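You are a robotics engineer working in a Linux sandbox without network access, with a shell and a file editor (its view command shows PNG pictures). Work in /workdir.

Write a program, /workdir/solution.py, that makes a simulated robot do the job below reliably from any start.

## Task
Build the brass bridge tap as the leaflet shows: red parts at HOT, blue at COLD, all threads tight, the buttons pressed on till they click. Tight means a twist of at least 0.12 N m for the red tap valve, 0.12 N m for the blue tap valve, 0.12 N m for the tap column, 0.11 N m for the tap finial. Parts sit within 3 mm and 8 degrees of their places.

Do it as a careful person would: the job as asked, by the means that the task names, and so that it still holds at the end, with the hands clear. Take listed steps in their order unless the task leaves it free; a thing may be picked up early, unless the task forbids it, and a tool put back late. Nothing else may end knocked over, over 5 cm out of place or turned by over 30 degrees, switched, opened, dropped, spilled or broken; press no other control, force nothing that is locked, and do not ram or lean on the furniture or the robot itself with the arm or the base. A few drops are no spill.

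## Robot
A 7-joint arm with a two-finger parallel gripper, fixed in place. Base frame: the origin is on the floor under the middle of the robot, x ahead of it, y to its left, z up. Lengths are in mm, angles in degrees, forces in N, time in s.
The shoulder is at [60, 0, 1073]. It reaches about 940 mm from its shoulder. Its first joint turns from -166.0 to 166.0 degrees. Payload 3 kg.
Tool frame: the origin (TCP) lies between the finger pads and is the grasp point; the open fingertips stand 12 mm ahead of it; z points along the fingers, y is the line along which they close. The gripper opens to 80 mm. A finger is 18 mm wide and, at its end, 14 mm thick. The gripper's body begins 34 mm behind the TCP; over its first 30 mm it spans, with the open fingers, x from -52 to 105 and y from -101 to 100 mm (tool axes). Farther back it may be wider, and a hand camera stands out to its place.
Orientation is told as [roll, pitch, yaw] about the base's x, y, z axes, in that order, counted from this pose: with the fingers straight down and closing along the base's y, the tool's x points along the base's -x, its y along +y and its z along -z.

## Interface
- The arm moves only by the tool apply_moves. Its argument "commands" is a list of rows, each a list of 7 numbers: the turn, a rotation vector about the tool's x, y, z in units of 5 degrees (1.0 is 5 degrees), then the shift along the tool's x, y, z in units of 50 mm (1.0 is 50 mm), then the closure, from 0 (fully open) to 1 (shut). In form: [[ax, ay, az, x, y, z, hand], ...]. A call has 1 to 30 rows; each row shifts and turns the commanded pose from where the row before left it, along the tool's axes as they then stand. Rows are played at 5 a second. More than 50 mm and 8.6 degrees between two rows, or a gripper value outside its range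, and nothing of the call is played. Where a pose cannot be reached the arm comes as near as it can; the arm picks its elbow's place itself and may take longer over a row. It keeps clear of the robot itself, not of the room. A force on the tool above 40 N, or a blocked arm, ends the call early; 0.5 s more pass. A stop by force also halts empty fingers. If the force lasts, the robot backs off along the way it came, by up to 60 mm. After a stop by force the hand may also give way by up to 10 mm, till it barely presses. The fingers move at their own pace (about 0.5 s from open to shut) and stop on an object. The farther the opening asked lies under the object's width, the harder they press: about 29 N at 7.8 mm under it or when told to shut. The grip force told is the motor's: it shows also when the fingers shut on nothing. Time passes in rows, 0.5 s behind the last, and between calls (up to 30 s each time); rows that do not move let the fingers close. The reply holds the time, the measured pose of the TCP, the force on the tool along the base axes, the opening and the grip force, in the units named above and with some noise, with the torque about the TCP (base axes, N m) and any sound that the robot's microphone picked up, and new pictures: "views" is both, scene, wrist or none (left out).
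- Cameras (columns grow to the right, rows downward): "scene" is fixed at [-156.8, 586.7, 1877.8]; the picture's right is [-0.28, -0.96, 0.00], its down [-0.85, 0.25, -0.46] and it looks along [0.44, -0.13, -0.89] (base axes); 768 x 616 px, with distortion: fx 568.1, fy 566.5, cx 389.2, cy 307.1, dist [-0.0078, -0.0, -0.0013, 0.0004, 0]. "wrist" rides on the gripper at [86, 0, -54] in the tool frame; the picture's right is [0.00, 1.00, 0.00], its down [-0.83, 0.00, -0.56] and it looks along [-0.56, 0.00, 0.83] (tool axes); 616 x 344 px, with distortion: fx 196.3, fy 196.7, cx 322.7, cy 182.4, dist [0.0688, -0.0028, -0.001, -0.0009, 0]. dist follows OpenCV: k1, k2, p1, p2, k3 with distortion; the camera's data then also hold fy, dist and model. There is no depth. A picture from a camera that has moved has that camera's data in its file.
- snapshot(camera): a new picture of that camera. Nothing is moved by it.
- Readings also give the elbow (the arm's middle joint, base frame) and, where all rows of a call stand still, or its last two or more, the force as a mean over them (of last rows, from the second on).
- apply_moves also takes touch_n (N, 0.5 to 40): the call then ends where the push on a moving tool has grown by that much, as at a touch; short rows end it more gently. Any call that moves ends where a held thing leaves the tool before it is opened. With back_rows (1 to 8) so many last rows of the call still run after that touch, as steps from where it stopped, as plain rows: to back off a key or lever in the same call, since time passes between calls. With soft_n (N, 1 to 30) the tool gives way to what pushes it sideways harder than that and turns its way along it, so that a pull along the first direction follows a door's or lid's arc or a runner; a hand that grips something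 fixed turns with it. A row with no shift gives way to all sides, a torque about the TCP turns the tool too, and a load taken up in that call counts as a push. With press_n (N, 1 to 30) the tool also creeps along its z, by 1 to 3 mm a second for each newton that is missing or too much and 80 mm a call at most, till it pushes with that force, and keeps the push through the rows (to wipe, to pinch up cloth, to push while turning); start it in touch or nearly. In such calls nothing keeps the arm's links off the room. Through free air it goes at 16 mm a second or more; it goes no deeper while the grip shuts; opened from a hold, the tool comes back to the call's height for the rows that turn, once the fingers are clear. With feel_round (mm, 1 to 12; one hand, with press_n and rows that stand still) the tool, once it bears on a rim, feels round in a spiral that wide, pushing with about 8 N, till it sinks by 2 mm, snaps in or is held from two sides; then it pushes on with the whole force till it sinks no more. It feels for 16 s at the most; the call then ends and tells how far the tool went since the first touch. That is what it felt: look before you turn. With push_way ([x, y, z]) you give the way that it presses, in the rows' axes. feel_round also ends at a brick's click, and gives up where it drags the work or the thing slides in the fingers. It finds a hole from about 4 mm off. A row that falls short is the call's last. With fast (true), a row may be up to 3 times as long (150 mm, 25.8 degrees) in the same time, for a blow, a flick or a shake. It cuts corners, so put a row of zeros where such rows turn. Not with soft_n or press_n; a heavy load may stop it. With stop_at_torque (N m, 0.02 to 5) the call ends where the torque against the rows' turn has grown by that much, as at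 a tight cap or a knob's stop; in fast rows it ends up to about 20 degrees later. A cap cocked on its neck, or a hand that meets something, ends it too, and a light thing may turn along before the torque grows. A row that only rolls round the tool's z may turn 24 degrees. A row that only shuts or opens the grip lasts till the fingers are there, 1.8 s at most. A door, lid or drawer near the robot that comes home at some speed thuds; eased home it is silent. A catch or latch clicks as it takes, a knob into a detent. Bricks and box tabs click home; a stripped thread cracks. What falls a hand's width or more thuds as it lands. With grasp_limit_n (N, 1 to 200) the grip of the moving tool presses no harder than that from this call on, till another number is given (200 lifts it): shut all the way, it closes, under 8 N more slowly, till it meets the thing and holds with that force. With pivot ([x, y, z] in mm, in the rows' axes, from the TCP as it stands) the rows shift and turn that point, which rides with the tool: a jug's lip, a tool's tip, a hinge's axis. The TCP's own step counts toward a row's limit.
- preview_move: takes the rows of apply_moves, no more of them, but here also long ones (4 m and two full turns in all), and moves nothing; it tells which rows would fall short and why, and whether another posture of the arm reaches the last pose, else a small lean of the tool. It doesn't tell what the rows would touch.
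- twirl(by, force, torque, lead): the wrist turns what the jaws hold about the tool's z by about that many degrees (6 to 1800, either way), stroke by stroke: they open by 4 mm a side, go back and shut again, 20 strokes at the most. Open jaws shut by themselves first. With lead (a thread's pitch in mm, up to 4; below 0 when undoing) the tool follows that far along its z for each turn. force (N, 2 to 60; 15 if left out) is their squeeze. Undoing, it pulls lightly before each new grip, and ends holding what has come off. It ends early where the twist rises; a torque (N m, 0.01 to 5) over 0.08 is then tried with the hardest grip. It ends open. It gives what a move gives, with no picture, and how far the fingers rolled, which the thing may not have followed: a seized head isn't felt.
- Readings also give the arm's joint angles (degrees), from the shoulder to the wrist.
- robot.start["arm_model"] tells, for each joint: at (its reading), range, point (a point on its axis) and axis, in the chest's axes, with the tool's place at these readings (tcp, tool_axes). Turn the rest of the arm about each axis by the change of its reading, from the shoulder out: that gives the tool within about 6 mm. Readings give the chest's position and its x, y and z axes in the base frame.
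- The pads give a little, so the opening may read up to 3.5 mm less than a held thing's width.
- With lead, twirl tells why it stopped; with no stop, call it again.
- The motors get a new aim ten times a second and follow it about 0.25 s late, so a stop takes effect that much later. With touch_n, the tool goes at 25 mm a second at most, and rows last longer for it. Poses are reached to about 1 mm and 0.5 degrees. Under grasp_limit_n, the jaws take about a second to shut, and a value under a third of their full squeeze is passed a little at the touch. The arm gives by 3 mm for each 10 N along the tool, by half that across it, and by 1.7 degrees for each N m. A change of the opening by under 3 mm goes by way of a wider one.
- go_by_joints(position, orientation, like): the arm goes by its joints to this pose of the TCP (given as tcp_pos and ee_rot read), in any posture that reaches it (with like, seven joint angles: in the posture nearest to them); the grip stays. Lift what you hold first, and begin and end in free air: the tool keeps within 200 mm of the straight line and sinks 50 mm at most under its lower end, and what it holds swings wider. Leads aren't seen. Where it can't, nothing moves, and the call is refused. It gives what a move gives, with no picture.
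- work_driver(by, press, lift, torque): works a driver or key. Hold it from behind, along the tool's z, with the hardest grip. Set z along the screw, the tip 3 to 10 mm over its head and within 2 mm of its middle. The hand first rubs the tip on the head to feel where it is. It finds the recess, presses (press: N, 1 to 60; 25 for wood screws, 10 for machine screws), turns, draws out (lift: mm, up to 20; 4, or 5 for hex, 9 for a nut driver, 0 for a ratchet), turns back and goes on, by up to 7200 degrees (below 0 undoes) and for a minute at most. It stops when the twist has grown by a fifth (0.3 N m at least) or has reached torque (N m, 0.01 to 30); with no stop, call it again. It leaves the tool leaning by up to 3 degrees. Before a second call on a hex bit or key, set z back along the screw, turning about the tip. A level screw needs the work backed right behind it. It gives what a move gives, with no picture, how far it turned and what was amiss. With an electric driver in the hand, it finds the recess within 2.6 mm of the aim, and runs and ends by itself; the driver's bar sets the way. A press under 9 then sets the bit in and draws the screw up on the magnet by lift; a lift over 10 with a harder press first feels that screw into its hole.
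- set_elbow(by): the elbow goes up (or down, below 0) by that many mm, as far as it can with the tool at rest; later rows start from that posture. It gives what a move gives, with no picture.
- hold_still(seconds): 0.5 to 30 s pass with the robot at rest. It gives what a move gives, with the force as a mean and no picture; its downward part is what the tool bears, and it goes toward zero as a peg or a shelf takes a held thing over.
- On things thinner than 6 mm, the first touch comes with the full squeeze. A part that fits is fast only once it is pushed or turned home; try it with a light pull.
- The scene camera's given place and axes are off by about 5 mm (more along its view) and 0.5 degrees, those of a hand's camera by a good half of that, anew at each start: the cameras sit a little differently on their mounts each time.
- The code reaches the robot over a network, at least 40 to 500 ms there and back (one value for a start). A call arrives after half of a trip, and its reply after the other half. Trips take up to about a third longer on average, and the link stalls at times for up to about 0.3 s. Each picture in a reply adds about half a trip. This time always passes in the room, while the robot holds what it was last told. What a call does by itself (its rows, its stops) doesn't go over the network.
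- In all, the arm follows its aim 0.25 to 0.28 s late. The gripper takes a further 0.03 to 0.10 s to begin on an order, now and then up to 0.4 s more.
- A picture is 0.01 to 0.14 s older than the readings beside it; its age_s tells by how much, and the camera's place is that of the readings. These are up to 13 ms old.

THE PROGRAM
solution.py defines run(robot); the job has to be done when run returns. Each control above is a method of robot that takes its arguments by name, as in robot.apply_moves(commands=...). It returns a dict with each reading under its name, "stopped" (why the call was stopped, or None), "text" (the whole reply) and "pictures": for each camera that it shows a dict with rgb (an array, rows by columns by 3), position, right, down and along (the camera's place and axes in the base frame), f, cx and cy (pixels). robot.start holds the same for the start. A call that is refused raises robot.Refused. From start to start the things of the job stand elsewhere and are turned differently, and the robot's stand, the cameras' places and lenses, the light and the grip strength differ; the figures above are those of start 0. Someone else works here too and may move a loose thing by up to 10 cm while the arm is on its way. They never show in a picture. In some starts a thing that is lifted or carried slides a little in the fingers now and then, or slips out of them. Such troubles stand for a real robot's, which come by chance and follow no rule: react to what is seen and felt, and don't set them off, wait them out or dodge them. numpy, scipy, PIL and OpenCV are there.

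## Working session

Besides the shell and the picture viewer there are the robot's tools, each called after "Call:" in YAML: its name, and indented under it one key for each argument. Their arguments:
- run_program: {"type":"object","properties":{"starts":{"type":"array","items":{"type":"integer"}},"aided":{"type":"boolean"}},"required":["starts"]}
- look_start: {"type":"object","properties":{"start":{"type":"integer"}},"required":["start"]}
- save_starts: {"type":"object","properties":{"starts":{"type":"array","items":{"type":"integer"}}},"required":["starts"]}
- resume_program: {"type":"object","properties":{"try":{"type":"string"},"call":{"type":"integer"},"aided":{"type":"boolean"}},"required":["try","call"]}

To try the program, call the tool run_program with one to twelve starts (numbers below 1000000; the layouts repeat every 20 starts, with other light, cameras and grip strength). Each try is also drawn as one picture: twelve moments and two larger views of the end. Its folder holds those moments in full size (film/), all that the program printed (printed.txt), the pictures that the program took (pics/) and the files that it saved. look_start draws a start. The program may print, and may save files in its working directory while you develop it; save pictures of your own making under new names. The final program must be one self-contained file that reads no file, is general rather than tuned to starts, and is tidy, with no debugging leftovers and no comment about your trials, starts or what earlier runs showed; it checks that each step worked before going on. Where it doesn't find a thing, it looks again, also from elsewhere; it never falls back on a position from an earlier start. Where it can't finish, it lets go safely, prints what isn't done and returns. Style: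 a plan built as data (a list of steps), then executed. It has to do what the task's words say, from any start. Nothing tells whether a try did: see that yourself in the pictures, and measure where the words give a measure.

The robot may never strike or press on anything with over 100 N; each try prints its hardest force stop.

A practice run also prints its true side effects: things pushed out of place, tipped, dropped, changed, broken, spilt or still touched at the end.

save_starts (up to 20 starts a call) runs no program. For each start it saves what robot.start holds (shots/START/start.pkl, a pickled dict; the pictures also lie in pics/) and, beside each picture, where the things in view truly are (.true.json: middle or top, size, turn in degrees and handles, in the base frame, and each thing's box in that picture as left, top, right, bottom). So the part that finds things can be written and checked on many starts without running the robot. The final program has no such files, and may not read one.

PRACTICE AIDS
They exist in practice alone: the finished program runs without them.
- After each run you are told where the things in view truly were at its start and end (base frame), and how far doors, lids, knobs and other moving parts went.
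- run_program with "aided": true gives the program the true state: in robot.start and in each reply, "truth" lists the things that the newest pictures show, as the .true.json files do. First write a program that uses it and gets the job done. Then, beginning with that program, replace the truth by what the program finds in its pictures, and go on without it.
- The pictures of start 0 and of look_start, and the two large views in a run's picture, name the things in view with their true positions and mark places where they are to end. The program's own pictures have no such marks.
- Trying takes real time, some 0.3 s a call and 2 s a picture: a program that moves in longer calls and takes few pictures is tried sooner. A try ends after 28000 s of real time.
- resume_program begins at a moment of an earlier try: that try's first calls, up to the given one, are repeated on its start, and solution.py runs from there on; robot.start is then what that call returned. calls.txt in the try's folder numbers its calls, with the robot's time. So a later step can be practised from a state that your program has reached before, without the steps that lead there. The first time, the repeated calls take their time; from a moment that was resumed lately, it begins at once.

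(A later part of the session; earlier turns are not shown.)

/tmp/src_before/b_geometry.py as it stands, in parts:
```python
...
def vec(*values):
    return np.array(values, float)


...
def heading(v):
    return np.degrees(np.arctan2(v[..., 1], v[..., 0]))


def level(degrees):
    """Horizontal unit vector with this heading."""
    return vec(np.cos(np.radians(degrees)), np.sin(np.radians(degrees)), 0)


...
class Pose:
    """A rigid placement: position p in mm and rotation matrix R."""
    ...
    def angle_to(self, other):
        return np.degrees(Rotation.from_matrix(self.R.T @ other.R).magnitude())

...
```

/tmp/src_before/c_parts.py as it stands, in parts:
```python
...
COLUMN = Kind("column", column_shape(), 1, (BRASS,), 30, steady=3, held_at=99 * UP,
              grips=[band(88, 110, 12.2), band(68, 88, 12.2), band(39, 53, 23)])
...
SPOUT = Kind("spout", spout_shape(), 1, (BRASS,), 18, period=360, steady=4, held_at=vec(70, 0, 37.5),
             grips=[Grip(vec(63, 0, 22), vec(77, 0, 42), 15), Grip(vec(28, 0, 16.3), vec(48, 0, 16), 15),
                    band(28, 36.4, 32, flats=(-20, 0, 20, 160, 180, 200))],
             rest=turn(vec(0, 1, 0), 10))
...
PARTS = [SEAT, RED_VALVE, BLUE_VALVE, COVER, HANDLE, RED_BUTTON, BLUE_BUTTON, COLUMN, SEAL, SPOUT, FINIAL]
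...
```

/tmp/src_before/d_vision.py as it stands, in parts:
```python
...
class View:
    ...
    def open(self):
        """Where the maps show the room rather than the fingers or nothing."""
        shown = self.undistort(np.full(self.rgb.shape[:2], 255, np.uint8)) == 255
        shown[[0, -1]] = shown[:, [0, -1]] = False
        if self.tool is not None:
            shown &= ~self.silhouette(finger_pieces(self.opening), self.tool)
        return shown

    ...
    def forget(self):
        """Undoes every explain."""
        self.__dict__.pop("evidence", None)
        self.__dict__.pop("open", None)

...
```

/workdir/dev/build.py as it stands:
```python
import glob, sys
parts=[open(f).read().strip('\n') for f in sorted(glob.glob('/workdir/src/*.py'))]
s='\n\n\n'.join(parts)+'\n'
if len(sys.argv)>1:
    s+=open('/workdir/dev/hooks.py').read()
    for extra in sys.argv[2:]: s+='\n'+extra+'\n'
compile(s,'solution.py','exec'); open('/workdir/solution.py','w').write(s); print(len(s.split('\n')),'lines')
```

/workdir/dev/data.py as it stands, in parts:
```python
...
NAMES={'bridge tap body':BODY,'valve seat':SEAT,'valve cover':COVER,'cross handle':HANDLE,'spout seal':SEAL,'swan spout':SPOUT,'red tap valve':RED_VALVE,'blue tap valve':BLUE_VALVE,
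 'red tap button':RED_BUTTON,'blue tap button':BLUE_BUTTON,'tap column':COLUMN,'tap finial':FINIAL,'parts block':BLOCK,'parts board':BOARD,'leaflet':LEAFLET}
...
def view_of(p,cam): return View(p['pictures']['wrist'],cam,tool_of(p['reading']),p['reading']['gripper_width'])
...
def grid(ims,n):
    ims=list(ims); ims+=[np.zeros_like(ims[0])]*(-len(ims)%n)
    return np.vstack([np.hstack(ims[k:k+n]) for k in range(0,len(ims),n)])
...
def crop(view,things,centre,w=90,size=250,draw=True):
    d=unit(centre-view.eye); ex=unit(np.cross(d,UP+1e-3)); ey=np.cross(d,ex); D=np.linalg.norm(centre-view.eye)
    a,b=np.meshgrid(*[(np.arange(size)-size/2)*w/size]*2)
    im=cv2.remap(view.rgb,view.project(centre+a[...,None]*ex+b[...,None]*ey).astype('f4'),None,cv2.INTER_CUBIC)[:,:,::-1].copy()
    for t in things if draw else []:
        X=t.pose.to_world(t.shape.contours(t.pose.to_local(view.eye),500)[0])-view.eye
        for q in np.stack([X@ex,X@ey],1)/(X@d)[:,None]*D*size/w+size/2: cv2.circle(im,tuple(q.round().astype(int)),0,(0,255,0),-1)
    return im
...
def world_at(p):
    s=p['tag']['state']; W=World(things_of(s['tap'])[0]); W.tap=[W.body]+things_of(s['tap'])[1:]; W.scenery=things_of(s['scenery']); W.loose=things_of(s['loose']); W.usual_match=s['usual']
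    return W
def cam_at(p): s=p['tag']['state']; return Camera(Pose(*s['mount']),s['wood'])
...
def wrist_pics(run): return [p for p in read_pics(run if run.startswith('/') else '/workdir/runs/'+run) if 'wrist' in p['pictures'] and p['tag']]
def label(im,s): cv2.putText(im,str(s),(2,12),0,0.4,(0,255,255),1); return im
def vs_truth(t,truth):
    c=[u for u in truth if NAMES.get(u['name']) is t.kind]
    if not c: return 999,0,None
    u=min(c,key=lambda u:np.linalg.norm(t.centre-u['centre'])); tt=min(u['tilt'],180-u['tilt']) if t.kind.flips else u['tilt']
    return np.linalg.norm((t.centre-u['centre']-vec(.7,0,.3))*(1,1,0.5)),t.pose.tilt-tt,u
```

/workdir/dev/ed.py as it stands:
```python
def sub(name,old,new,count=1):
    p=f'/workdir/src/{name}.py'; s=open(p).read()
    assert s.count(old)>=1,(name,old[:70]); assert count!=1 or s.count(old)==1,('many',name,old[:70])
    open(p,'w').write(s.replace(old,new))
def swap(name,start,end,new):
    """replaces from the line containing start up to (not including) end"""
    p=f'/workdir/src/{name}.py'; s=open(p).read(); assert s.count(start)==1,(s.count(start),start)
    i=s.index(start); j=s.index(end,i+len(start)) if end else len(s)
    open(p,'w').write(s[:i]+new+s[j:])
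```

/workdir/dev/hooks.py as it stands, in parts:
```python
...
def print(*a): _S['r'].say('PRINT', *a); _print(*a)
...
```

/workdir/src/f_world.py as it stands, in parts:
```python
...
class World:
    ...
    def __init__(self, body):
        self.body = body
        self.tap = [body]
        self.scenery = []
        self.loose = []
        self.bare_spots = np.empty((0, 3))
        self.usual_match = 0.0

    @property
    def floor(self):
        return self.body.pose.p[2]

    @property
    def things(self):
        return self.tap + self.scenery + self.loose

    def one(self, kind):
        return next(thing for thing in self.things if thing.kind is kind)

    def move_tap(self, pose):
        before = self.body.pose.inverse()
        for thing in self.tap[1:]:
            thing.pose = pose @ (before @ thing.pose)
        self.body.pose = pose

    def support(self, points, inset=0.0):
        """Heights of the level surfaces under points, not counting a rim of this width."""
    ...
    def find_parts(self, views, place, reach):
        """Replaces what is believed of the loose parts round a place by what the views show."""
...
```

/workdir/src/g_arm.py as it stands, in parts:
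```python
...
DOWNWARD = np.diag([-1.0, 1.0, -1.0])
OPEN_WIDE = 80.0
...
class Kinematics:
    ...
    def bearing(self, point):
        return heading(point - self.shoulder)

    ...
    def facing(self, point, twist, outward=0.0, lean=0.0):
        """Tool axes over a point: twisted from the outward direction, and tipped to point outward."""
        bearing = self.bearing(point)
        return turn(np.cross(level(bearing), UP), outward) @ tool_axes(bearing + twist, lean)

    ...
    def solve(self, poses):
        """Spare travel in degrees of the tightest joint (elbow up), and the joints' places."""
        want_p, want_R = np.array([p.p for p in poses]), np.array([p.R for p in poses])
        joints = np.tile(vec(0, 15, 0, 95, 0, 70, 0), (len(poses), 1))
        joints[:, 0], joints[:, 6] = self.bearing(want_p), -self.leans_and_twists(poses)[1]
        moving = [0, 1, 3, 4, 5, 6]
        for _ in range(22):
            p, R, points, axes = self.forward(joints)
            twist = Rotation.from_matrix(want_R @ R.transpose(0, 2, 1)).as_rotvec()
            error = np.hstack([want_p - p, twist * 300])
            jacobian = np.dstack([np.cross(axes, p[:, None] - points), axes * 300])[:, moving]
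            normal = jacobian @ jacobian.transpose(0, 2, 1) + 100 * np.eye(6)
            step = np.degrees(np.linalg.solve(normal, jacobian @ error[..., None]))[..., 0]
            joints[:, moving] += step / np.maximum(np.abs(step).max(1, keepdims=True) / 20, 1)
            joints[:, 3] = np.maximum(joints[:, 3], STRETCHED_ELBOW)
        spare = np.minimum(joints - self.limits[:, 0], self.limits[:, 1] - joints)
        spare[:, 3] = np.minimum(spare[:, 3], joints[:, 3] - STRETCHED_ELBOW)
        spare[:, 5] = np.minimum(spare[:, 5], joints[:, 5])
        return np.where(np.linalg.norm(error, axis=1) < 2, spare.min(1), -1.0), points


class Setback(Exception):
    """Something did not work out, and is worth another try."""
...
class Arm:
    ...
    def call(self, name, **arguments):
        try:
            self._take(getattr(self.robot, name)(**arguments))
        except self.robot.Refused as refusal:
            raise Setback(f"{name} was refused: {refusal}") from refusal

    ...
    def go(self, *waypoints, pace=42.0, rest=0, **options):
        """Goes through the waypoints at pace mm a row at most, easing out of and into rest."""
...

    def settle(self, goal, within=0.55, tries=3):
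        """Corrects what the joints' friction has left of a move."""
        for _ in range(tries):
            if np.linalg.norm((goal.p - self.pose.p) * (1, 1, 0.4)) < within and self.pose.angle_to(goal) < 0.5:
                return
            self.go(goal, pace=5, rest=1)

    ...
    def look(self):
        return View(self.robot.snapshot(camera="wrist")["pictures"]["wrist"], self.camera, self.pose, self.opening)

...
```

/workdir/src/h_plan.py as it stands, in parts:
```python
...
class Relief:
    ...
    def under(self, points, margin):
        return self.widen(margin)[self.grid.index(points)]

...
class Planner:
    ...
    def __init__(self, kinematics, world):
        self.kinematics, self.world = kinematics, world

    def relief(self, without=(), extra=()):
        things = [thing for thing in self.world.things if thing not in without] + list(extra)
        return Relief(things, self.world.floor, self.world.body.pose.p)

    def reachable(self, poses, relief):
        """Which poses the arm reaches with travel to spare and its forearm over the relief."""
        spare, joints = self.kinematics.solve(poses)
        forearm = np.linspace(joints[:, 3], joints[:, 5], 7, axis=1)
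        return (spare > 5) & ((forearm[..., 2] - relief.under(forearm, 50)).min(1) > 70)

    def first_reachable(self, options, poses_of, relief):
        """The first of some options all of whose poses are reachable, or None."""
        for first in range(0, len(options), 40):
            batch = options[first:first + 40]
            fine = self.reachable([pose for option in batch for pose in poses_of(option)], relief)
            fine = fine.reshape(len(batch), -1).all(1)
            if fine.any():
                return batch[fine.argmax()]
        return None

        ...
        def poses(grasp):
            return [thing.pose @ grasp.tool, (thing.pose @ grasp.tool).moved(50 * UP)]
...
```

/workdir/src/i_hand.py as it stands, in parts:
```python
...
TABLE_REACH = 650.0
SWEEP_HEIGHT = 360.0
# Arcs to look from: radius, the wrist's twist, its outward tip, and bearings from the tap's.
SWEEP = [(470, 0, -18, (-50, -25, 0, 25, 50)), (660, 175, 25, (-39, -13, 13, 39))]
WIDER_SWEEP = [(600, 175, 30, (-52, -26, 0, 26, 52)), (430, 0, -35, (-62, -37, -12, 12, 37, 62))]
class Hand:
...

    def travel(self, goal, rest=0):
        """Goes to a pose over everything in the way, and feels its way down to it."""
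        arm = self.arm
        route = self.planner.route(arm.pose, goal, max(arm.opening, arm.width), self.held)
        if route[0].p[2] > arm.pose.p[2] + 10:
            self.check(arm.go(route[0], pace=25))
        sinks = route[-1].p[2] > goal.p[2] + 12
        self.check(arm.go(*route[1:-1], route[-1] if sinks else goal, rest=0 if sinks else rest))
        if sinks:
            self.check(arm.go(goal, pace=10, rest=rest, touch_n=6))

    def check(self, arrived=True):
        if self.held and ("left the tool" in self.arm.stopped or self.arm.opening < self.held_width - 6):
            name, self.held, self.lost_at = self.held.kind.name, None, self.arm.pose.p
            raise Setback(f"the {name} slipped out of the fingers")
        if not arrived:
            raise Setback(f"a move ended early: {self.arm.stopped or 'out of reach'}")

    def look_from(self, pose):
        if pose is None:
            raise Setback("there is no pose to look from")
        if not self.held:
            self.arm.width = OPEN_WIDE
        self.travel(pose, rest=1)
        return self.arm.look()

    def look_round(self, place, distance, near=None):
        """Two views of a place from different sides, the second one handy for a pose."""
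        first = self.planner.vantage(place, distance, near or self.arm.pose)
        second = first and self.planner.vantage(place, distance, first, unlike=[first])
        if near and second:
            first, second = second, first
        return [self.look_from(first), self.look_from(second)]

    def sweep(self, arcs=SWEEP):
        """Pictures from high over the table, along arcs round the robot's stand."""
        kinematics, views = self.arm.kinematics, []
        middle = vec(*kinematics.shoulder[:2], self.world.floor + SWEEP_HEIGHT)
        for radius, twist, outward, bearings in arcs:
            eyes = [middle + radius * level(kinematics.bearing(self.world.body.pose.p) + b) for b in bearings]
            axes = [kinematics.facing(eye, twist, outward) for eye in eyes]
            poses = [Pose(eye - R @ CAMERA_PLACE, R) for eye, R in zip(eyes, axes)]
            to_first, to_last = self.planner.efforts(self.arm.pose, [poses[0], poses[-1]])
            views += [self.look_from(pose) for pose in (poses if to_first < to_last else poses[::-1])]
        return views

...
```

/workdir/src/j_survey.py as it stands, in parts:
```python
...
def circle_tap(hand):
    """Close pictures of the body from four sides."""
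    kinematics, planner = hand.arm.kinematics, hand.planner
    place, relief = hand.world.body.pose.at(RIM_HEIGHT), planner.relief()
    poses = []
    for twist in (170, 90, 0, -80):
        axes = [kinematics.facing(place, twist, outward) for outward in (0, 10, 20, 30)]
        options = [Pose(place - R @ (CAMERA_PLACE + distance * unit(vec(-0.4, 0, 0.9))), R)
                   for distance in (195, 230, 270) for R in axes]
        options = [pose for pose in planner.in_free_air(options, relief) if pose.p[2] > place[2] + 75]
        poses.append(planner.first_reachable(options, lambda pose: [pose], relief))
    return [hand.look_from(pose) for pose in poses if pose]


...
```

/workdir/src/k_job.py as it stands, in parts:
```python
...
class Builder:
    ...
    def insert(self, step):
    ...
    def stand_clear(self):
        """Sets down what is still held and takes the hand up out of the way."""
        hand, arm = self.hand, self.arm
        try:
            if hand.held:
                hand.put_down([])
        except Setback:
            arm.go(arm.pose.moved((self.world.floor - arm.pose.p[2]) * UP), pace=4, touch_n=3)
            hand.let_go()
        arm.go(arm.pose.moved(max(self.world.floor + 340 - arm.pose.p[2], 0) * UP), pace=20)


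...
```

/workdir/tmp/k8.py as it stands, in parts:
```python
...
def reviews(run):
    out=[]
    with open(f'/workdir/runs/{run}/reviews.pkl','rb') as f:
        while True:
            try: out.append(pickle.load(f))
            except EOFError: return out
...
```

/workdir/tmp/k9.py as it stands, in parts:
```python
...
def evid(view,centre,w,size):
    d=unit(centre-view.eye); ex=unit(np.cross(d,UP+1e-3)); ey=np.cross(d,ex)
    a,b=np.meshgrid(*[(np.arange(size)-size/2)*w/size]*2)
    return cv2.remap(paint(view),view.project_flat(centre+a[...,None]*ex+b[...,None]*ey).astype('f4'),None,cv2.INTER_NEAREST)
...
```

```bash
cd /workdir && cat dev/data.py dev/load.py dev/logrobot.py; cat tmp/k8.py tmp/k9.py tmp/k7.py
```

```text
import sys; sys.path.insert(0,'/workdir/dev')
from load import *
from logrobot import read_pics
np.set_printoptions(suppress=True,linewidth=200)
NAMES={'bridge tap body':BODY,'valve seat':SEAT,'valve cover':COVER,'cross handle':HANDLE,'spout seal':SEAL,'swan spout':SPOUT,'red tap valve':RED_VALVE,'blue tap valve':BLUE_VALVE,
 'red tap button':RED_BUTTON,'blue tap button':BLUE_BUTTON,'tap column':COLUMN,'tap finial':FINIAL,'parts block':BLOCK,'parts board':BOARD,'leaflet':LEAFLET}
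def tool_of(rd): return Pose(rd['tcp_pos'],Rotation.from_euler('xyz',rd['ee_rot'],degrees=True).as_matrix()@DOWNWARD)
def view_of(p,cam): return View(p['pictures']['wrist'],cam,tool_of(p['reading']),p['reading']['gripper_width'])
def survey_views(n,cam): return [view_of(p,cam) for p in read_pics(f'/workdir/runs/011_start{n}')[:13]]
def grid(ims,n):
    ims=list(ims); ims+=[np.zeros_like(ims[0])]*(-len(ims)%n)
    return np.vstack([np.hstack(ims[k:k+n]) for k in range(0,len(ims),n)])
def paint(view):
    col=np.array([(0,200,255),(255,255,255),(90,90,90),(0,0,255),(255,80,0),(120,0,120),(0,90,0)],'f4')
    return np.clip(np.tensordot(np.maximum(view.evidence,0)/100,col,(0,0)),0,255).astype('u1')
def outline(view,things,im=None,col=(0,255,0)):
    im=view.rgb[:,:,::-1].copy() if im is None else im
    z=im.shape[1]/view.rgb.shape[1]
    for t in things:
        X=t.shape.contours(t.pose.to_local(view.eye),600)[0]
        for q in view.project(t.pose.to_world(X)):
            if abs(q).max()<2000: cv2.circle(im,tuple(((q+0.5)*z-0.5).round().astype(int)),0,col,-1)
    return im
def crop(view,things,centre,w=90,size=250,draw=True):
    d=unit(centre-view.eye); ex=unit(np.cross(d,UP+1e-3)); ey=np.cross(d,ex); D=np.linalg.norm(centre-view.eye)
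    a,b=np.meshgrid(*[(np.arange(size)-size/2)*w/size]*2)
    im=cv2.remap(view.rgb,view.project(centre+a[...,None]*ex+b[...,None]*ey).astype('f4'),None,cv2.INTER_CUBIC)[:,:,::-1].copy()
    for t in things if draw else []:
        X=t.pose.to_world(t.shape.contours(t.pose.to_local(view.eye),500)[0])-view.eye
        for q in np.stack([X@ex,X@ey],1)/(X@d)[:,None]*D*size/w+size/2: cv2.circle(im,tuple(q.round().astype(int)),0,(0,255,0),-1)
    return im
KN={k.name:k for k in PARTS+[BODY,LEAFLET,BOARD,BLOCK,PEG]}
def ortho(R): return Rotation.from_matrix(R).as_matrix()
def things_of(ts): return [Thing(KN[a],Pose(b,ortho(c))) for a,b,c in ts]
def world_at(p):
    s=p['tag']['state']; W=World(things_of(s['tap'])[0]); W.tap=[W.body]+things_of(s['tap'])[1:]; W.scenery=things_of(s['scenery']); W.loose=things_of(s['loose']); W.usual_match=s['usual']
    return W
def cam_at(p): s=p['tag']['state']; return Camera(Pose(*s['mount']),s['wood'])
def held_at(p): h=things_of(p['tag']['state']['held']); return h[0] if h else None
def wrist_pics(run): return [p for p in read_pics(run if run.startswith('/') else '/workdir/runs/'+run) if 'wrist' in p['pictures'] and p['tag']]
def label(im,s): cv2.putText(im,str(s),(2,12),0,0.4,(0,255,255),1); return im
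def vs_truth(t,truth):
    c=[u for u in truth if NAMES.get(u['name']) is t.kind]
    if not c: return 999,0,None
    u=min(c,key=lambda u:np.linalg.norm(t.centre-u['centre'])); tt=min(u['tilt'],180-u['tilt']) if t.kind.flips else u['tilt']
    return np.linalg.norm((t.centre-u['centre']-vec(.7,0,.3))*(1,1,0.5)),t.pose.tilt-tt,u
import glob, pickle, json, time, sys
def _load(g, upto='z'):
    for f in sorted(glob.glob('/workdir/src/*.py')):
        if f.split('/')[-1][0] <= upto:
            exec(compile(open(f).read(), f, 'exec'), g)
_load(globals())
def things(i): return json.load(open(f'/workdir/shots/{i}/pics/000_scene.true.json'))['things']
import pickle, time, numpy as np
STD=('time','tcp_pos','ee_rot','force:','ft_torque','gripper_width','finger_force','joint angles','elbow','chest','joints allow','truth','stops so far')
class Logged:
    """Practice only: writes every call to trace.txt and keeps the pictures."""
    def __init__(s,robot,keep=True):
        s.robot=robot; s.start=robot.start; s.Refused=robot.Refused; s.f=open('trace.txt','w',buffering=1); s.n=0; s.last=robot.start; s.truth={}
        s.pics=open('pics.pkl','wb') if keep else None; s.tag=''; s.t0=time.time(); s.seen=robot.start.get('truth')
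    def say(s,*a): print('#',*a,file=s.f)
    def __getattr__(s,name):
        def call(**kw):
            r=getattr(s.robot,name)(**kw); s.n+=1
            if r.get('truth'): s.seen=r['truth']
            opts={k:(v if k!='commands' else len(v)) for k,v in kw.items()}
            if 'tcp_pos' in r:
                s.last=r; extra=[l for l in r['text'].split('\n') if not l.startswith(STD)]
                print(s.n,name[:6],*(f'{k[:5]}={v}' for k,v in opts.items()),f"t={r['time']} p={r['tcp_pos']} r={r['ee_rot']} F={r['force']} T={r['ft_torque']} w={r['gripper_width']} g={r['finger_force']}".replace(', ',','),*extra,file=s.f)
            else: print(s.n,name,opts,r['text'][:200] if name!='snapshot' else '',file=s.f)
            if s.pics and r.get('pictures'):
                pickle.dump(dict(n=s.n,tag=s.tag,pictures=r['pictures'],truth=r.get('truth'),reading={k:v for k,v in s.last.items() if k not in('pictures','truth')}),s.pics); s.pics.flush()
            return r
        return call
def read_pics(path):
    out=[]
    with open(path+'/pics.pkl','rb') as f:
        while True:
            try: out.append(pickle.load(f))
            except EOFError: return out
def which(robot):
    for i in range(20):
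        s=pickle.load(open(f'/workdir/shots/{i}/start.pkl','rb'))
        if np.linalg.norm(np.array(s['tcp_pos'])-robot.start['tcp_pos'])<3: return i
import sys; sys.path.insert(0,'/workdir/dev')
from data import *
def reviews(run):
    out=[]
    with open(f'/workdir/runs/{run}/reviews.pkl','rb') as f:
        while True:
            try: out.append(pickle.load(f))
            except EOFError: return out
def replay(run,r,A):
    ps=[p for p in A if p['n']<=r['n']][-r['count']:]; fake=dict(tag=dict(state=r['state']))
    W=world_at(fake); cam=cam_at(fake); return W,[view_of(p,cam) for p in ps],ps
if __name__=='__main__':
    run=sys.argv[1]; a,b=map(int,sys.argv[2:4]); A=wrist_pics(run)
    for r in reviews(run):
        if a<=r['n']<=b:
            W,vs,ps=replay(run,r,A); print(r['n'],r['count'],r['place'].round(),round(r['reach']),ps[-1]['tag']['by'][:2],'believed:',[(t.kind.name,t.centre.round().astype(int).tolist(),round(t.pose.tilt)) for t in W.loose if vs_truth(t,sum([p['truth'] or [] for p in A if p['n']<=r['n']][-40:],[]))[0]>8], 'missing',[k.name for k in W.missing()])
import sys; sys.path.insert(0,'/workdir/tmp')
from k8 import *
def evid(view,centre,w,size):
    d=unit(centre-view.eye); ex=unit(np.cross(d,UP+1e-3)); ey=np.cross(d,ex)
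    a,b=np.meshgrid(*[(np.arange(size)-size/2)*w/size]*2)
    return cv2.remap(paint(view),view.project_flat(centre+a[...,None]*ex+b[...,None]*ey).astype('f4'),None,cv2.INTER_NEAREST)
if __name__=='__main__':
  ims=[]
  for arg in sys.argv[1:]:
    run,ns=arg.split(':'); A=wrist_pics(run); R=reviews(run)
    if not ns: print([(r['n'],r['count']) for r in R]); continue
    for r in R:
        if str(r['n']) in ns.split(','):
            W,vs,ps=replay(run,r,A); W.find_parts(vs,r['place'],r['reach']); T=[t for t in W.loose if t.near(r['place'],25)]
            print(run,r['n'],[(t.kind.name,round(t.pose.tilt),round(t.clarity,2)) for t in T])
            for v in vs[:2]:
                v.forget(); ims+=[label(crop(v,[],r['place'],64,210,False),r['n']),crop(v,T,r['place'],64,210),evid(v,r['place'],64,210)]
  cv2.imwrite('tmp/a.png',grid(ims,6))
import sys; sys.path.insert(0,'/workdir/dev')
from data import *
for run in sys.argv[1:]:
    P=read_pics('/workdir/runs/'+run); st=pickle.load(open(f'runs/{run}/start.pkl','rb'))
    J=np.array([p['reading']['joint angles'] for p in P])
    print(run,'chest',st['chest position'],np.round(st['chest axes'][0],2),'j3',J[::max(1,len(J)//28),2].round().astype(int).tolist(),'j1 range',J[:,0].min(),J[:,0].max())
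    if run.endswith(('50','69')): print(J[-1],P[-1]['reading']['elbow'],P[-1]['reading']['text'][-420:])
print(st['arm_model']['range'])
```

```bash
cd /workdir && python tmp/k7.py 015_start69 015_start50 015_start33 015_start45 015_start47 015_start48 014_start42 014_start54 014_start38; head -30 runs/015_start50/trace.txt | cut -c1-330
```

```text
015_start69 chest [0.1, 0.0, 1072.9] [1. 0. 0.] j3 [-2, -7, -71, -36, -86, -72, -81, -79, -51, -54, -29, -28, -34, -15, 9, -1, -6, 8, 0, -23, -4, -46, -46, -51, -97, -92, -92, -51, -58, -88] j1 range 42.0 163.9
[ 163.7  -46.8  -89.9   99.8  -49.7   83.1 -101.8] [305.5, 16.0, 1287.9] time: 854.6
tcp_pos: [447.8, 474.4, 1094.5]
ee_rot: [0.2, 2.5, -177.0]
force: [0.5, -0.2, 0.5]
ft_torque: [-0.01, -0.02, 0.01]
gripper_width: 35.1
finger_force: 0.1
joint angles: [163.7, -46.8, -89.9, 99.8, -49.7, 83.1, -101.8]
elbow: [305.5, 16.0, 1287.9]
joints allow a turn about the tool's z of: [220.0, -110.0]
chest position: [0.1, 0.0, 1072.9]
chest axes: [[1.0, 0.0, 0.0], [0.0, 1.0, 0.0], [0.0, 0.0, 1.0]]
015_start50 chest [-0.0, -0.1, 1073.1] [1. 0. 0.] j3 [9, -31, -31] j1 range 75.9 150.7
[150.7  -1.4 -31.2  98.6  -1.5  97.6  16.9] [24.3, 69.6, 1393.5] time: 12.9
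tcp_pos: [-178.8, 437.7, 1199.8]
ee_rot: [-5.2, 14.2, 102.0]
force: [-0.4, 0.1, -0.2]
ft_torque: [0.01, -0.01, 0.0]
gripper_width: 79.9
finger_force: 0.0
joint angles: [150.7, -1.4, -31.2, 98.6, -1.5, 97.6, 16.9]
elbow: [24.3, 69.6, 1393.5]
joints allow a turn about the tool's z of: [100.0, -220.0]
chest position: [-0.0, -0.1, 1073.1]
chest axes: [[1.0, 0.0, 0.0], [0.0, 1.0, 0.0], [0.0, 0.0, 1.0]]
015_start33 chest [-0.1, 0.0, 1072.9] [ 1. -0.  0.] j3 [1, -17, -28, -38, -27, -38, -34, -38, -28, -44, 14, 7, -7, 7, 17, 42, 49, 39, 35, 33, 37, 38, 3, 24, 5, 20, 5, 26, 6] j1 range -63.8 64.6
015_start45 chest [-0.1, -0.2, 1073.0] [1. 0. 0.] j3 [2, -32, -45, -29, -13, -2, -6, -30, -23, 4, -4, -19, -12, -14, -7, 7, -21, -7, -17, -9, -62, -73, -41, -33, -2, -55, -69, -34, -25, 4, -47, -62, -28, -20] j1 range -16.1 111.6
015_start47 chest [-0.1, 0.1, 1072.8] [ 1. -0.  0.] j3 [-2, 5, -46, -6, -30, -37, -8, -4, -6, 0, 24, -10, 4, 3, 109, 72, 80, 96, 120, 87, 94, 94, 100, 80, 51, 70, 42, 46, 10] j1 range -161.8 61.6
015_start48 chest [-0.0, 0.1, 1073.2] [ 1. -0.  0.] j3 [3, -2, -2, -40, -40, -32, -21, -19, 0, 3, -11, 7, -2, 20, 11, 9, 7, -2, 16, 22, 13, 29, 24, 17, 14, 17, 19, 12, 1, 11, 27, 26, 30, 8, 10, 39] j1 range -21.2 77.6
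014_start42 chest [-0.0, -0.0, 1073.1] [1. 0. 0.] j3 [4, -14, -14, 4, 17, 28, 16, 31, 18, 31, 17, -24, -3, -23, -1, -24, -1, -22, -1, -22, 2, -24, -2, -24, 6, -23, 8, -25, -3, -20] j1 range 5.0 142.1
014_start54 chest [0.0, 0.1, 1072.9] [1. 0. 0.] j3 [21, -14, -32, -2, -20, 15, 23, 20, 34, 25, 40, 118, 47, 18, -34, 18, -27, 28, -28, 28, -29, 28, -29, 27, -30, 27, -30, 27, -29, 27] j1 range -111.4 107.1
014_start38 chest [0.0, -0.2, 1073.0] [ 1. -0.  0.] j3 [2, -38, -59, 4, -2, 8, 5, 4, -4, 7, 1, 4, 0, 4, -2, 4, -2, 4, -1, 4, -3, 3, -4, 3, -4, 3, -4, 3, -4] j1 range -27.0 86.0
[[-164.0, 164.0], [-99.0, 99.0], [-164.0, 164.0], [6.0, 174.0], [-164.0, 164.0], [-33.0, 179.0], [-209.0, 119.0]]
1 snapshot {'camera': 'scene'} 
2 apply_ comma=1 t=2.2 p=[80.4,369.6,1185.0] r=[0.0,0.0,0.0] F=[-0.4,-0.6,-0.5] T=[-0.02,0.01,0.03] w=79.9 g=0.0
3 apply_ comma=20 t=7.0 p=[-177.9,436.0,1181.9] r=[-5.2,14.2,101.6] F=[-0.4,0.1,-0.2] T=[0.02,-0.02,-0.02] w=79.9 g=0.0 out of reach, approached as far as the arm can: row 16 (row 16: the arm would meet the robot's body; short by 9.0 mm and 3.0 degrees)
# PRINT first look: a move ended early: out of reach
4 apply_ comma=1 t=8.7 p=[-177.9,437.7,1199.3] r=[-5.2,14.2,101.5] F=[-0.1,-0.1,0.0] T=[0.03,-0.05,-0.02] w=79.9 g=0.1
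5 snapshot {'camera': 'scene'} 
6 apply_ comma=1 t=11.0 p=[-177.9,437.6,1199.7] r=[-5.2,14.2,101.5] F=[0.5,-0.1,-0.3] T=[0.01,0.01,-0.01] w=79.9 g=0.0 mean force: [0.12, 0.02, -0.03]
7 apply_ comma=5 t=12.0 p=[-178.8,437.7,1199.7] r=[-5.3,14.2,102.0] F=[-0.5,-0.4,0.7] T=[0.0,0.03,0.01] w=79.9 g=0.1 out of reach, approached as far as the arm can: row 1 (row 1: the arm would meet the robot's body; short by 8.0 mm and 3.0 degrees)
# PRINT first look: a move ended early: out of reach
8 apply_ comma=1 t=12.9 p=[-178.8,437.7,1199.8] r=[-5.2,14.2,102.0] F=[-0.4,0.1,-0.2] T=[0.01,-0.01,0.0] w=79.9 g=0.0
9 snapshot {'camera': 'scene'} 
10 apply_ comma=1 t=15.1 p=[-178.8,437.7,1199.7] r=[-5.2,14.2,102.0] F=[0.4,-0.5,-0.3] T=[-0.03,-0.02,-0.02] w=79.9 g=0.1 mean force: [0.14, -0.13, 0.05]
11 apply_ comma=5 t=16.1 p=[-178.8,437.7,1199.7] r=[-5.2,14.2,102.0] F=[0.3,-1.1,-1.2] T=[0.0,0.02,0.0] w=79.9 g=0.1 out of reach, approached as far as the arm can: row 1 (row 1: the arm would meet the robot's body; short by 9.0 mm and 3.0 degrees)
# PRINT first look: a move ended early: out of reach
12 apply_ comma=1 t=17.0 p=[-178.9,437.7,1200.9] r=[-5.2,14.2,102.0] F=[-0.5,-0.4,-0.4] T=[0.0,0.0,0.01] w=79.9 g=0.1
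# PRINT Not done: the tap body was not found, so no part is fitted.
# end cpu 5.091900812 MB 217
```

```bash
cd /workdir && cat > tmp/m1.py <<'E'
import sys; sys.path.insert(0,'/workdir/dev')
from data import *
for i in range(20):
    st=pickle.load(open(f'shots/{i}/start.pkl','rb')); c=st['pictures']['scene']; T=things(i)
    b=[t for t in T if t['name']=='bridge tap body']; b=np.array(b[0]['centre']) if b else np.zeros(3)
    S=vec(60,0,1073); cam=np.array(c['position'])
    P=np.array([t['centre'] for t in T if t['name'] in NAMES and NAMES[t['name']] in PARTS])
    print(i,'cam',cam.round(),'bearing',round(heading(cam-S)),'r',round(np.linalg.norm((cam-S)[:2])),'body bearing',round(heading(b-S)),'r',round(np.linalg.norm((b-S)[:2])),'parts bearings',heading(P-S).min().round(),heading(P-S).max().round(),'nearest part to mast',np.linalg.norm((P-cam)[:,:2],axis=1).min().round())
st=pickle.load(open('runs/015_start50/start.pkl','rb')); print(st['pictures']['scene']['position'],st['pictures']['scene']['along'])
cv2.imwrite('tmp/a.png',st['pictures']['scene']['rgb'][:,:,::-1])
E
python tmp/m1.py
```

```text
0 cam [-157.  587. 1878.] bearing 110 r 625 body bearing 54 r 733 parts bearings 11.0 89.0 nearest part to mast 271.0
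1 cam [ 470. -181. 1730.] bearing -24 r 448 body bearing 72 r 572 parts bearings 25.0 101.0 nearest part to mast 360.0
2 cam [-766.  871. 1724.] bearing 133 r 1201 body bearing 66 r 575 parts bearings 9.0 96.0 nearest part to mast 762.0
3 cam [  86.  647. 1724.] bearing 88 r 648 body bearing 13 r 533 parts bearings -44.0 44.0 nearest part to mast 477.0
4 cam [-432.  652. 1598.] bearing 127 r 817 body bearing 61 r 612 parts bearings 23.0 93.0 nearest part to mast 457.0
5 cam [ 737. -508. 1796.] bearing -37 r 847 body bearing 19 r 555 parts bearings -20.0 68.0 nearest part to mast 252.0
6 cam [-388.  746. 1680.] bearing 121 r 870 body bearing 59 r 683 parts bearings 14.0 87.0 nearest part to mast 490.0
7 cam [ 103.  846. 1555.] bearing 87 r 847 body bearing 14 r 575 parts bearings -39.0 51.0 nearest part to mast 496.0
8 cam [ 166.  916. 1645.] bearing 83 r 922 body bearing 25 r 649 parts bearings -16.0 52.0 nearest part to mast 476.0
9 cam [-420.  695. 1577.] bearing 125 r 845 body bearing 59 r 622 parts bearings 15.0 94.0 nearest part to mast 430.0
10 cam [-442.  910. 1543.] bearing 119 r 1039 body bearing 72 r 615 parts bearings 35.0 99.0 nearest part to mast 410.0
11 cam [ 984.  387. 1624.] bearing 23 r 1002 body bearing -31 r 688 parts bearings -69.0 -1.0 nearest part to mast 399.0
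12 cam [-454.  678. 1691.] bearing 127 r 850 body bearing 66 r 588 parts bearings 21.0 98.0 nearest part to mast 416.0
13 cam [  63. -482. 1699.] bearing -90 r 483 body bearing 11 r 602 parts bearings -37.0 43.0 nearest part to mast 480.0
14 cam [-164.  550. 1690.] bearing 112 r 594 body bearing 53 r 645 parts bearings 12.0 71.0 nearest part to mast 416.0
15 cam [ 584. -296. 1677.] bearing -30 r 602 body bearing 56 r 569 parts bearings 11.0 89.0 nearest part to mast 419.0
16 cam [-825.  340. 1820.] bearing 159 r 948 body bearing 64 r 541 parts bearings 9.0 102.0 nearest part to mast 809.0
17 cam [-474.  484. 1560.] bearing 138 r 721 body bearing 65 r 631 parts bearings 18.0 96.0 nearest part to mast 506.0
18 cam [ -81. -474. 1643.] bearing -107 r 495 body bearing 10 r 627 parts bearings -37.0 52.0 nearest part to mast 593.0
19 cam [ 194.  986. 1604.] bearing 82 r 995 body bearing 23 r 559 parts bearings -15.0 57.0 nearest part to mast 461.0
[-567.2  644.1 1530.5] [ 0.8104 -0.1595 -0.5637]
```

View /workdir/tmp/a.png

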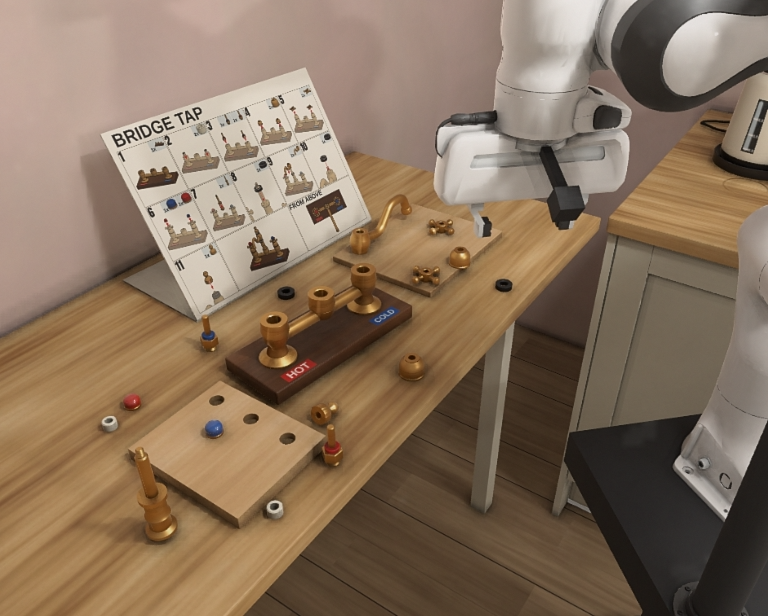

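```bash
cd /workdir && cp -r src src_015 && cat > tmp/e1.py <<'E'
import sys; sys.path.insert(0,'/workdir/dev')
from ed import *
sub('g_arm','''"""Spare travel in degrees of the tightest joint (elbow up), and the joints' places."""''','''"""With the elbow up: the tightest joint's spare travel in degrees, the joints' angles and their places."""''')
sub('g_arm','spare.min(1), -1.0), points','spare.min(1), -1.0), joints, points')
sub('g_arm','''    def settle(self, goal''','''    @property
    def wound_up(self):
        """Whether the upper arm has rolled far from the elbow-up posture that the planning counts on."""
        return abs(self.reply["joint angles"][2]) > 45

    def go_by_joints(self, goal):
        angles = Rotation.from_matrix(goal.R @ DOWNWARD.T).as_euler("xyz", degrees=True)
        self.call("go_by_joints", position=goal.p.tolist(), orientation=angles.tolist(),
                  like=self.kinematics.solve([goal])[1][0].tolist())

    def settle(self, goal''')
sub('h_plan','''        self.kinematics, self.world = kinematics, world
''','''        self.kinematics, self.world = kinematics, world
        self.barred = []
''')
swap('h_plan','''        spare, joints = self.kinematics.solve(poses)''','''    def first_reachable''','''        spare, _, joints = self.kinematics.solve(poses)
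        forearm = np.linspace(joints[:, 3], joints[:, 5], 7, axis=1)
        barred = [any(np.linalg.norm(pose.p - other.p) < 50 and pose.angle_to(other) < 25 for other in self.barred)
                  for pose in poses]
        return (spare > 5) & ((forearm[..., 2] - relief.under(forearm, 50)).min(1) > 70) & np.logical_not(barred)

''')
swap('i_hand','''    def travel(self, goal, rest=0):''','''    def check(self''','''    def go_over(self, goal, rest=0):
        """Goes to a pose over everything in the way, feeling its way down; tells whether it was in reach."""
        arm = self.arm
        route = self.planner.route(arm.pose, goal, max(arm.opening, arm.width), self.held)
        rises, sinks = route[0].p[2] > arm.pose.p[2] + 10, route[-1].p[2] > goal.p[2] + 12
        arrived = ((not rises or arm.go(route[0], pace=25))
                   and arm.go(*route[1:-1], route[-1] if sinks else goal, rest=0 if sinks else rest)
                   and (not sinks or arm.go(goal, pace=10, rest=rest, touch_n=6)))
        self.check(not arm.stopped)
        return arrived

    def unwind(self):
        """Goes up into free air, and there takes up the elbow-up posture anew."""
        arm, kinematics = self.arm, self.arm.kinematics
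        middle = vec(*kinematics.shoulder[:2], self.world.floor + FREE_AIR)
        near, central = (middle + 460 * level(kinematics.bearing(pose.p)) for pose in (arm.pose, self.world.body.pose))
        self.go_over(Pose(near, arm.pose.R))
        if arm.pose.p[2] > middle[2] - 25:
            arm.go_by_joints(Pose(central, kinematics.facing(central, 45)))
            self.check(not arm.stopped)

    def travel(self, goal, rest=0, within=0.0):
        """Goes to a pose, or to within some mm of it; if the arm falls short, again from a fresh posture."""
        for retry in (False, True):
            if retry:
                self.unwind()
            if self.go_over(goal, rest) or np.linalg.norm(self.arm.pose.p - goal.p) < within:
                return
        self.planner.barred.append(goal)
        self.check(False)

''')
swap('i_hand','''    def look_from(self, pose):''','''    def look_round''','''    def look_from(self, pose, within=15.0):
        if pose is None:
            raise Setback("there is no pose to look from")
        if not self.held:
            self.arm.width = OPEN_WIDE
            if self.arm.wound_up:
                self.unwind()
        self.travel(pose, rest=1, within=within)
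        return self.arm.look()

''')
sub('i_hand','''views += [self.look_from(pose) for pose in (poses if to_first < to_last else poses[::-1])]''','''views += [self.look_from(pose, within=np.inf) for pose in poses[::1 if to_first < to_last else -1]]''')
sub('i_hand','SWEEP_HEIGHT = 360.0\n','SWEEP_HEIGHT = 360.0\nFREE_AIR = 340.0\n')
sub('j_survey','return [hand.look_from(pose) for pose in poses if pose]','return [hand.look_from(pose, within=np.inf) for pose in poses if pose]')
sub('k_job','max(self.world.floor + 340 - arm.pose.p[2], 0)','max(self.world.floor + FREE_AIR - arm.pose.p[2], 0)')
E
python tmp/e1.py && grep -n "solve(" src/*.py && sed -i "s/^_hook(Hand, 'find_tap'.*/&\n_hook(Hand, 'unwind', lambda o, s: s.arm.reply['joint angles'], lambda s: s.arm.reply['joint angles'])/" dev/hooks.py && python dev/build.py dev && ls runs/*/reviews.pkl
```

```text
src/e_fit.py:105:        step = np.linalg.solve(weighted @ rows + 0.05 * np.eye(rows.shape[1]), weighted @ offsets)
src/g_arm.py:69:    def solve(self, poses):
src/g_arm.py:81:            step = np.degrees(np.linalg.solve(normal, jacobian @ error[..., None]))[..., 0]
src/g_arm.py:162:                  like=self.kinematics.solve([goal])[1][0].tolist())
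src/h_plan.py:148:        spare, _, joints = self.kinematics.solve(poses)
2480 lines
runs/013_start40/reviews.pkl
runs/013_start42/reviews.pkl
runs/013_start49/reviews.pkl
runs/013_start54/reviews.pkl
runs/014_start38/reviews.pkl
runs/014_start42/reviews.pkl
runs/014_start54/reviews.pkl
runs/015_start33/reviews.pkl
runs/015_start45/reviews.pkl
runs/015_start47/reviews.pkl
runs/015_start48/reviews.pkl
runs/015_start69/reviews.pkl
```

```bash
cd /workdir && cat > tmp/b0.py <<'E'
# collects all two-view reviews into one bench file
import sys; sys.path.insert(0,'/workdir/tmp')
from k8 import *
import os
os.makedirs('tmp/bench',exist_ok=True)
for f in sorted(glob.glob('runs/*/reviews.pkl')):
    run=f.split('/')[1]
    if os.path.exists(f'tmp/bench/{run}.pkl'): continue
    A=wrist_pics(run); out=[]; places=[]
    for r in reviews(run):
        if r['count']!=2: continue
        ps=[p for p in A if p['n']<=r['n']][-2:]
        if not ps[-1]['truth']: continue
        if sum(np.linalg.norm(r['place']-q)<6 for q in places)>=2: continue
        places.append(r['place'])
        truth={}
        for p in ps:
            for u in p['truth'] or []: truth[(u['name'],tuple(np.round(np.array(u['centre'])/6)))]=u
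        out.append(dict(r=r,ps=[dict(pictures=p['pictures'],reading=p['reading'],n=p['n']) for p in ps],truth=list(truth.values())))
    pickle.dump(out,open(f'tmp/bench/{run}.pkl','wb')); print(run,len(out))
E
python tmp/b0.py
cat > tmp/b1.py <<'E'
# bench: find_parts on stored inspections.  args: [fresh] run-prefixes
import sys; sys.path.insert(0,'/workdir/dev')
from data import *
from multiprocessing import Pool
cv2.setNumThreads(1)
def load_case(c,fresh=False):
    fake=dict(tag=dict(state=c['r']['state'])); W=world_at(fake); cam=cam_at(fake)
    if fresh: W.loose=[t for t in W.loose if np.linalg.norm((t.centre-c['r']['place'])[:2])>35]
    return W,[view_of(p,cam) for p in c['ps']]
def judge(c,W):
    pl=c['r']['place']; reach=min(c['r']['reach'],170)-25; lines=[]
    T=[u for u in c['truth'] if NAMES.get(u['name']) in PARTS and u['centre'][2]<975+20*(NAMES[u['name']] is COLUMN) and not any(t.kind is NAMES[u['name']] and np.linalg.norm(t.centre-u['centre'])<12 for t in W.tap)]
    n=0
    for u in T:
        if np.linalg.norm((u['centre']-pl)[:2])>(30 if c['r']['reach']<160 else reach): continue
        k=NAMES[u['name']]; n+=1
        near=[t for t in W.loose if np.linalg.norm(t.centre-u['centre'])<22+(k in(SPOUT,COLUMN))*25]
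        mine=[t for t in near if t.kind is k]
        if not mine: lines.append(f"MISS {k.name} tilt={u['tilt']} got {[(t.kind.name,round(t.pose.tilt),round(t.clarity,2)) for t in near]}"); continue
        e,dt,_=vs_truth(mine[0],[u])
        if (e>3.2 and k is not SPOUT) or e>9 or abs(dt)>12: lines.append(f"POSE {k.name} true={u['tilt']} got={mine[0].pose.tilt:.0f} err={e:.1f} cl={mine[0].clarity:.2f}")
    for t in W.loose:
        if np.linalg.norm((t.centre-pl)[:2])<c['r']['reach'] and not any(np.linalg.norm(t.centre-u['centre'])<25+(t.kind in(SPOUT,COLUMN))*25 for u in T):
            lines.append(f"GHOST {t.kind.name} tilt={t.pose.tilt:.0f} cl={t.clarity:.2f} d={np.linalg.norm((t.centre-pl)[:2]):.0f}")
    return n,lines
def work(a):
    f,fresh=a; out=[]; N=0
    for c in pickle.load(open(f,'rb')):
        W,vs=load_case(c,fresh); W.find_parts(vs,c['r']['place'],c['r']['reach']); n,lines=judge(c,W); N+=n
        out+=[f"{f.split('/')[-1][:-4]}:{c['r']['n']} {l}" for l in lines]
    return N,out
if __name__=='__main__':
    fresh='fresh' in sys.argv; pre=[a for a in sys.argv[1:] if a!='fresh'] or ['']
    fs=[f for f in sorted(glob.glob('tmp/bench/*.pkl')) if any(p in f for p in pre)]
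    t0=time.time()
    with Pool(2) as P: R=P.map(work,[(f,fresh) for f in fs],1)
    L=sum([r[1] for r in R],[]); print('\n'.join(L)); print(sum(r[0] for r in R),'parts',Counter(l.split()[1] for l in L),f'{time.time()-t0:.0f}s')
E
OMP_NUM_THREADS=1 OPENBLAS_NUM_THREADS=1 python tmp/b1.py
```

```text
013_start40 31
013_start42 21
013_start49 18
013_start54 23
014_start38 15
014_start42 19
014_start54 25
015_start33 25
015_start45 17
015_start47 17
015_start48 21
015_start69 14
013_start40:138 POSE red button true=0 got=25 err=0.8 cl=0.36
013_start49:45 GHOST finial tilt=30 cl=0.15 d=60
013_start54:66 POSE blue button true=0 got=31 err=2.0 cl=0.13
013_start54:397 GHOST seal tilt=83 cl=0.23 d=166
014_start54:71 POSE blue button true=0 got=21 err=0.9 cl=0.13
014_start54:90 POSE blue button true=0 got=29 err=1.8 cl=0.18
015_start33:207 POSE cover true=180 got=146 err=1.3 cl=0.20
015_start33:323 POSE blue button true=0 got=24 err=1.1 cl=0.18
015_start45:277 POSE blue button true=0 got=23 err=1.7 cl=0.20
015_start45:291 POSE blue button true=0 got=90 err=1.3 cl=0.15
015_start45:310 MISS blue button tilt=180 got []
015_start69:166 MISS finial tilt=0 got [('cover', 99, np.float64(0.13))]
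240 parts Counter({'POSE': 8, 'GHOST': 2, 'MISS': 2}) 286s
```

```bash
cd /workdir && cat > tmp/b2.py <<'E'
# show bench cases RUN:n ...   (raw, overlay, evidence for both views)
import sys; sys.path.insert(0,'/workdir/tmp')
from b1 import *
from k9 import evid
def case(arg):
    run,n=arg.split(':'); return next(c for c in pickle.load(open(f'tmp/bench/{run}.pkl','rb')) if c['r']['n']==int(n))
if __name__=='__main__':
  ims=[]; w=44
  for arg in sys.argv[1:]:
    if ':' not in arg: w=int(arg); continue
    c=case(arg); W,vs=load_case(c); pl=c['r']['place']; W.find_parts(vs,pl,c['r']['reach'])
    u=min(c['truth'],key=lambda u:np.linalg.norm(u['centre']-pl)); pl=np.array(u['centre']); T=[t for t in W.loose if t.near(pl,25)]
    print(arg,u['name'],u['tilt'],[(t.kind.name,round(t.pose.tilt),round(t.clarity,2)) for t in T])
    for v in vs:
        v.forget(); ims+=[label(crop(v,[],pl,w,190,False),arg[4:]),crop(v,T,pl,w,190),evid(v,pl,w,190)]
  cv2.imwrite('tmp/a.png',grid(ims,6))
E
python tmp/b2.py 013_start40:138 013_start54:66 014_start54:90 015_start33:323 015_start45:277 015_start45:291 015_start45:310
```

```text
013_start40:138 parts block 0 [('column', 0, np.float64(0.44))]
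013_start54:66 blue tap button 0 [('blue button', 31, np.float64(0.13))]
014_start54:90 blue tap button 0 [('blue button', 29, np.float64(0.18))]
015_start33:323 blue tap button 0 [('blue button', 24, np.float64(0.18))]
015_start45:277 blue tap button 0 [('blue button', 23, np.float64(0.2))]
015_start45:291 blue tap button 0 [('blue button', 90, np.float64(0.15))]
015_start45:310 blue tap button 180 []
```

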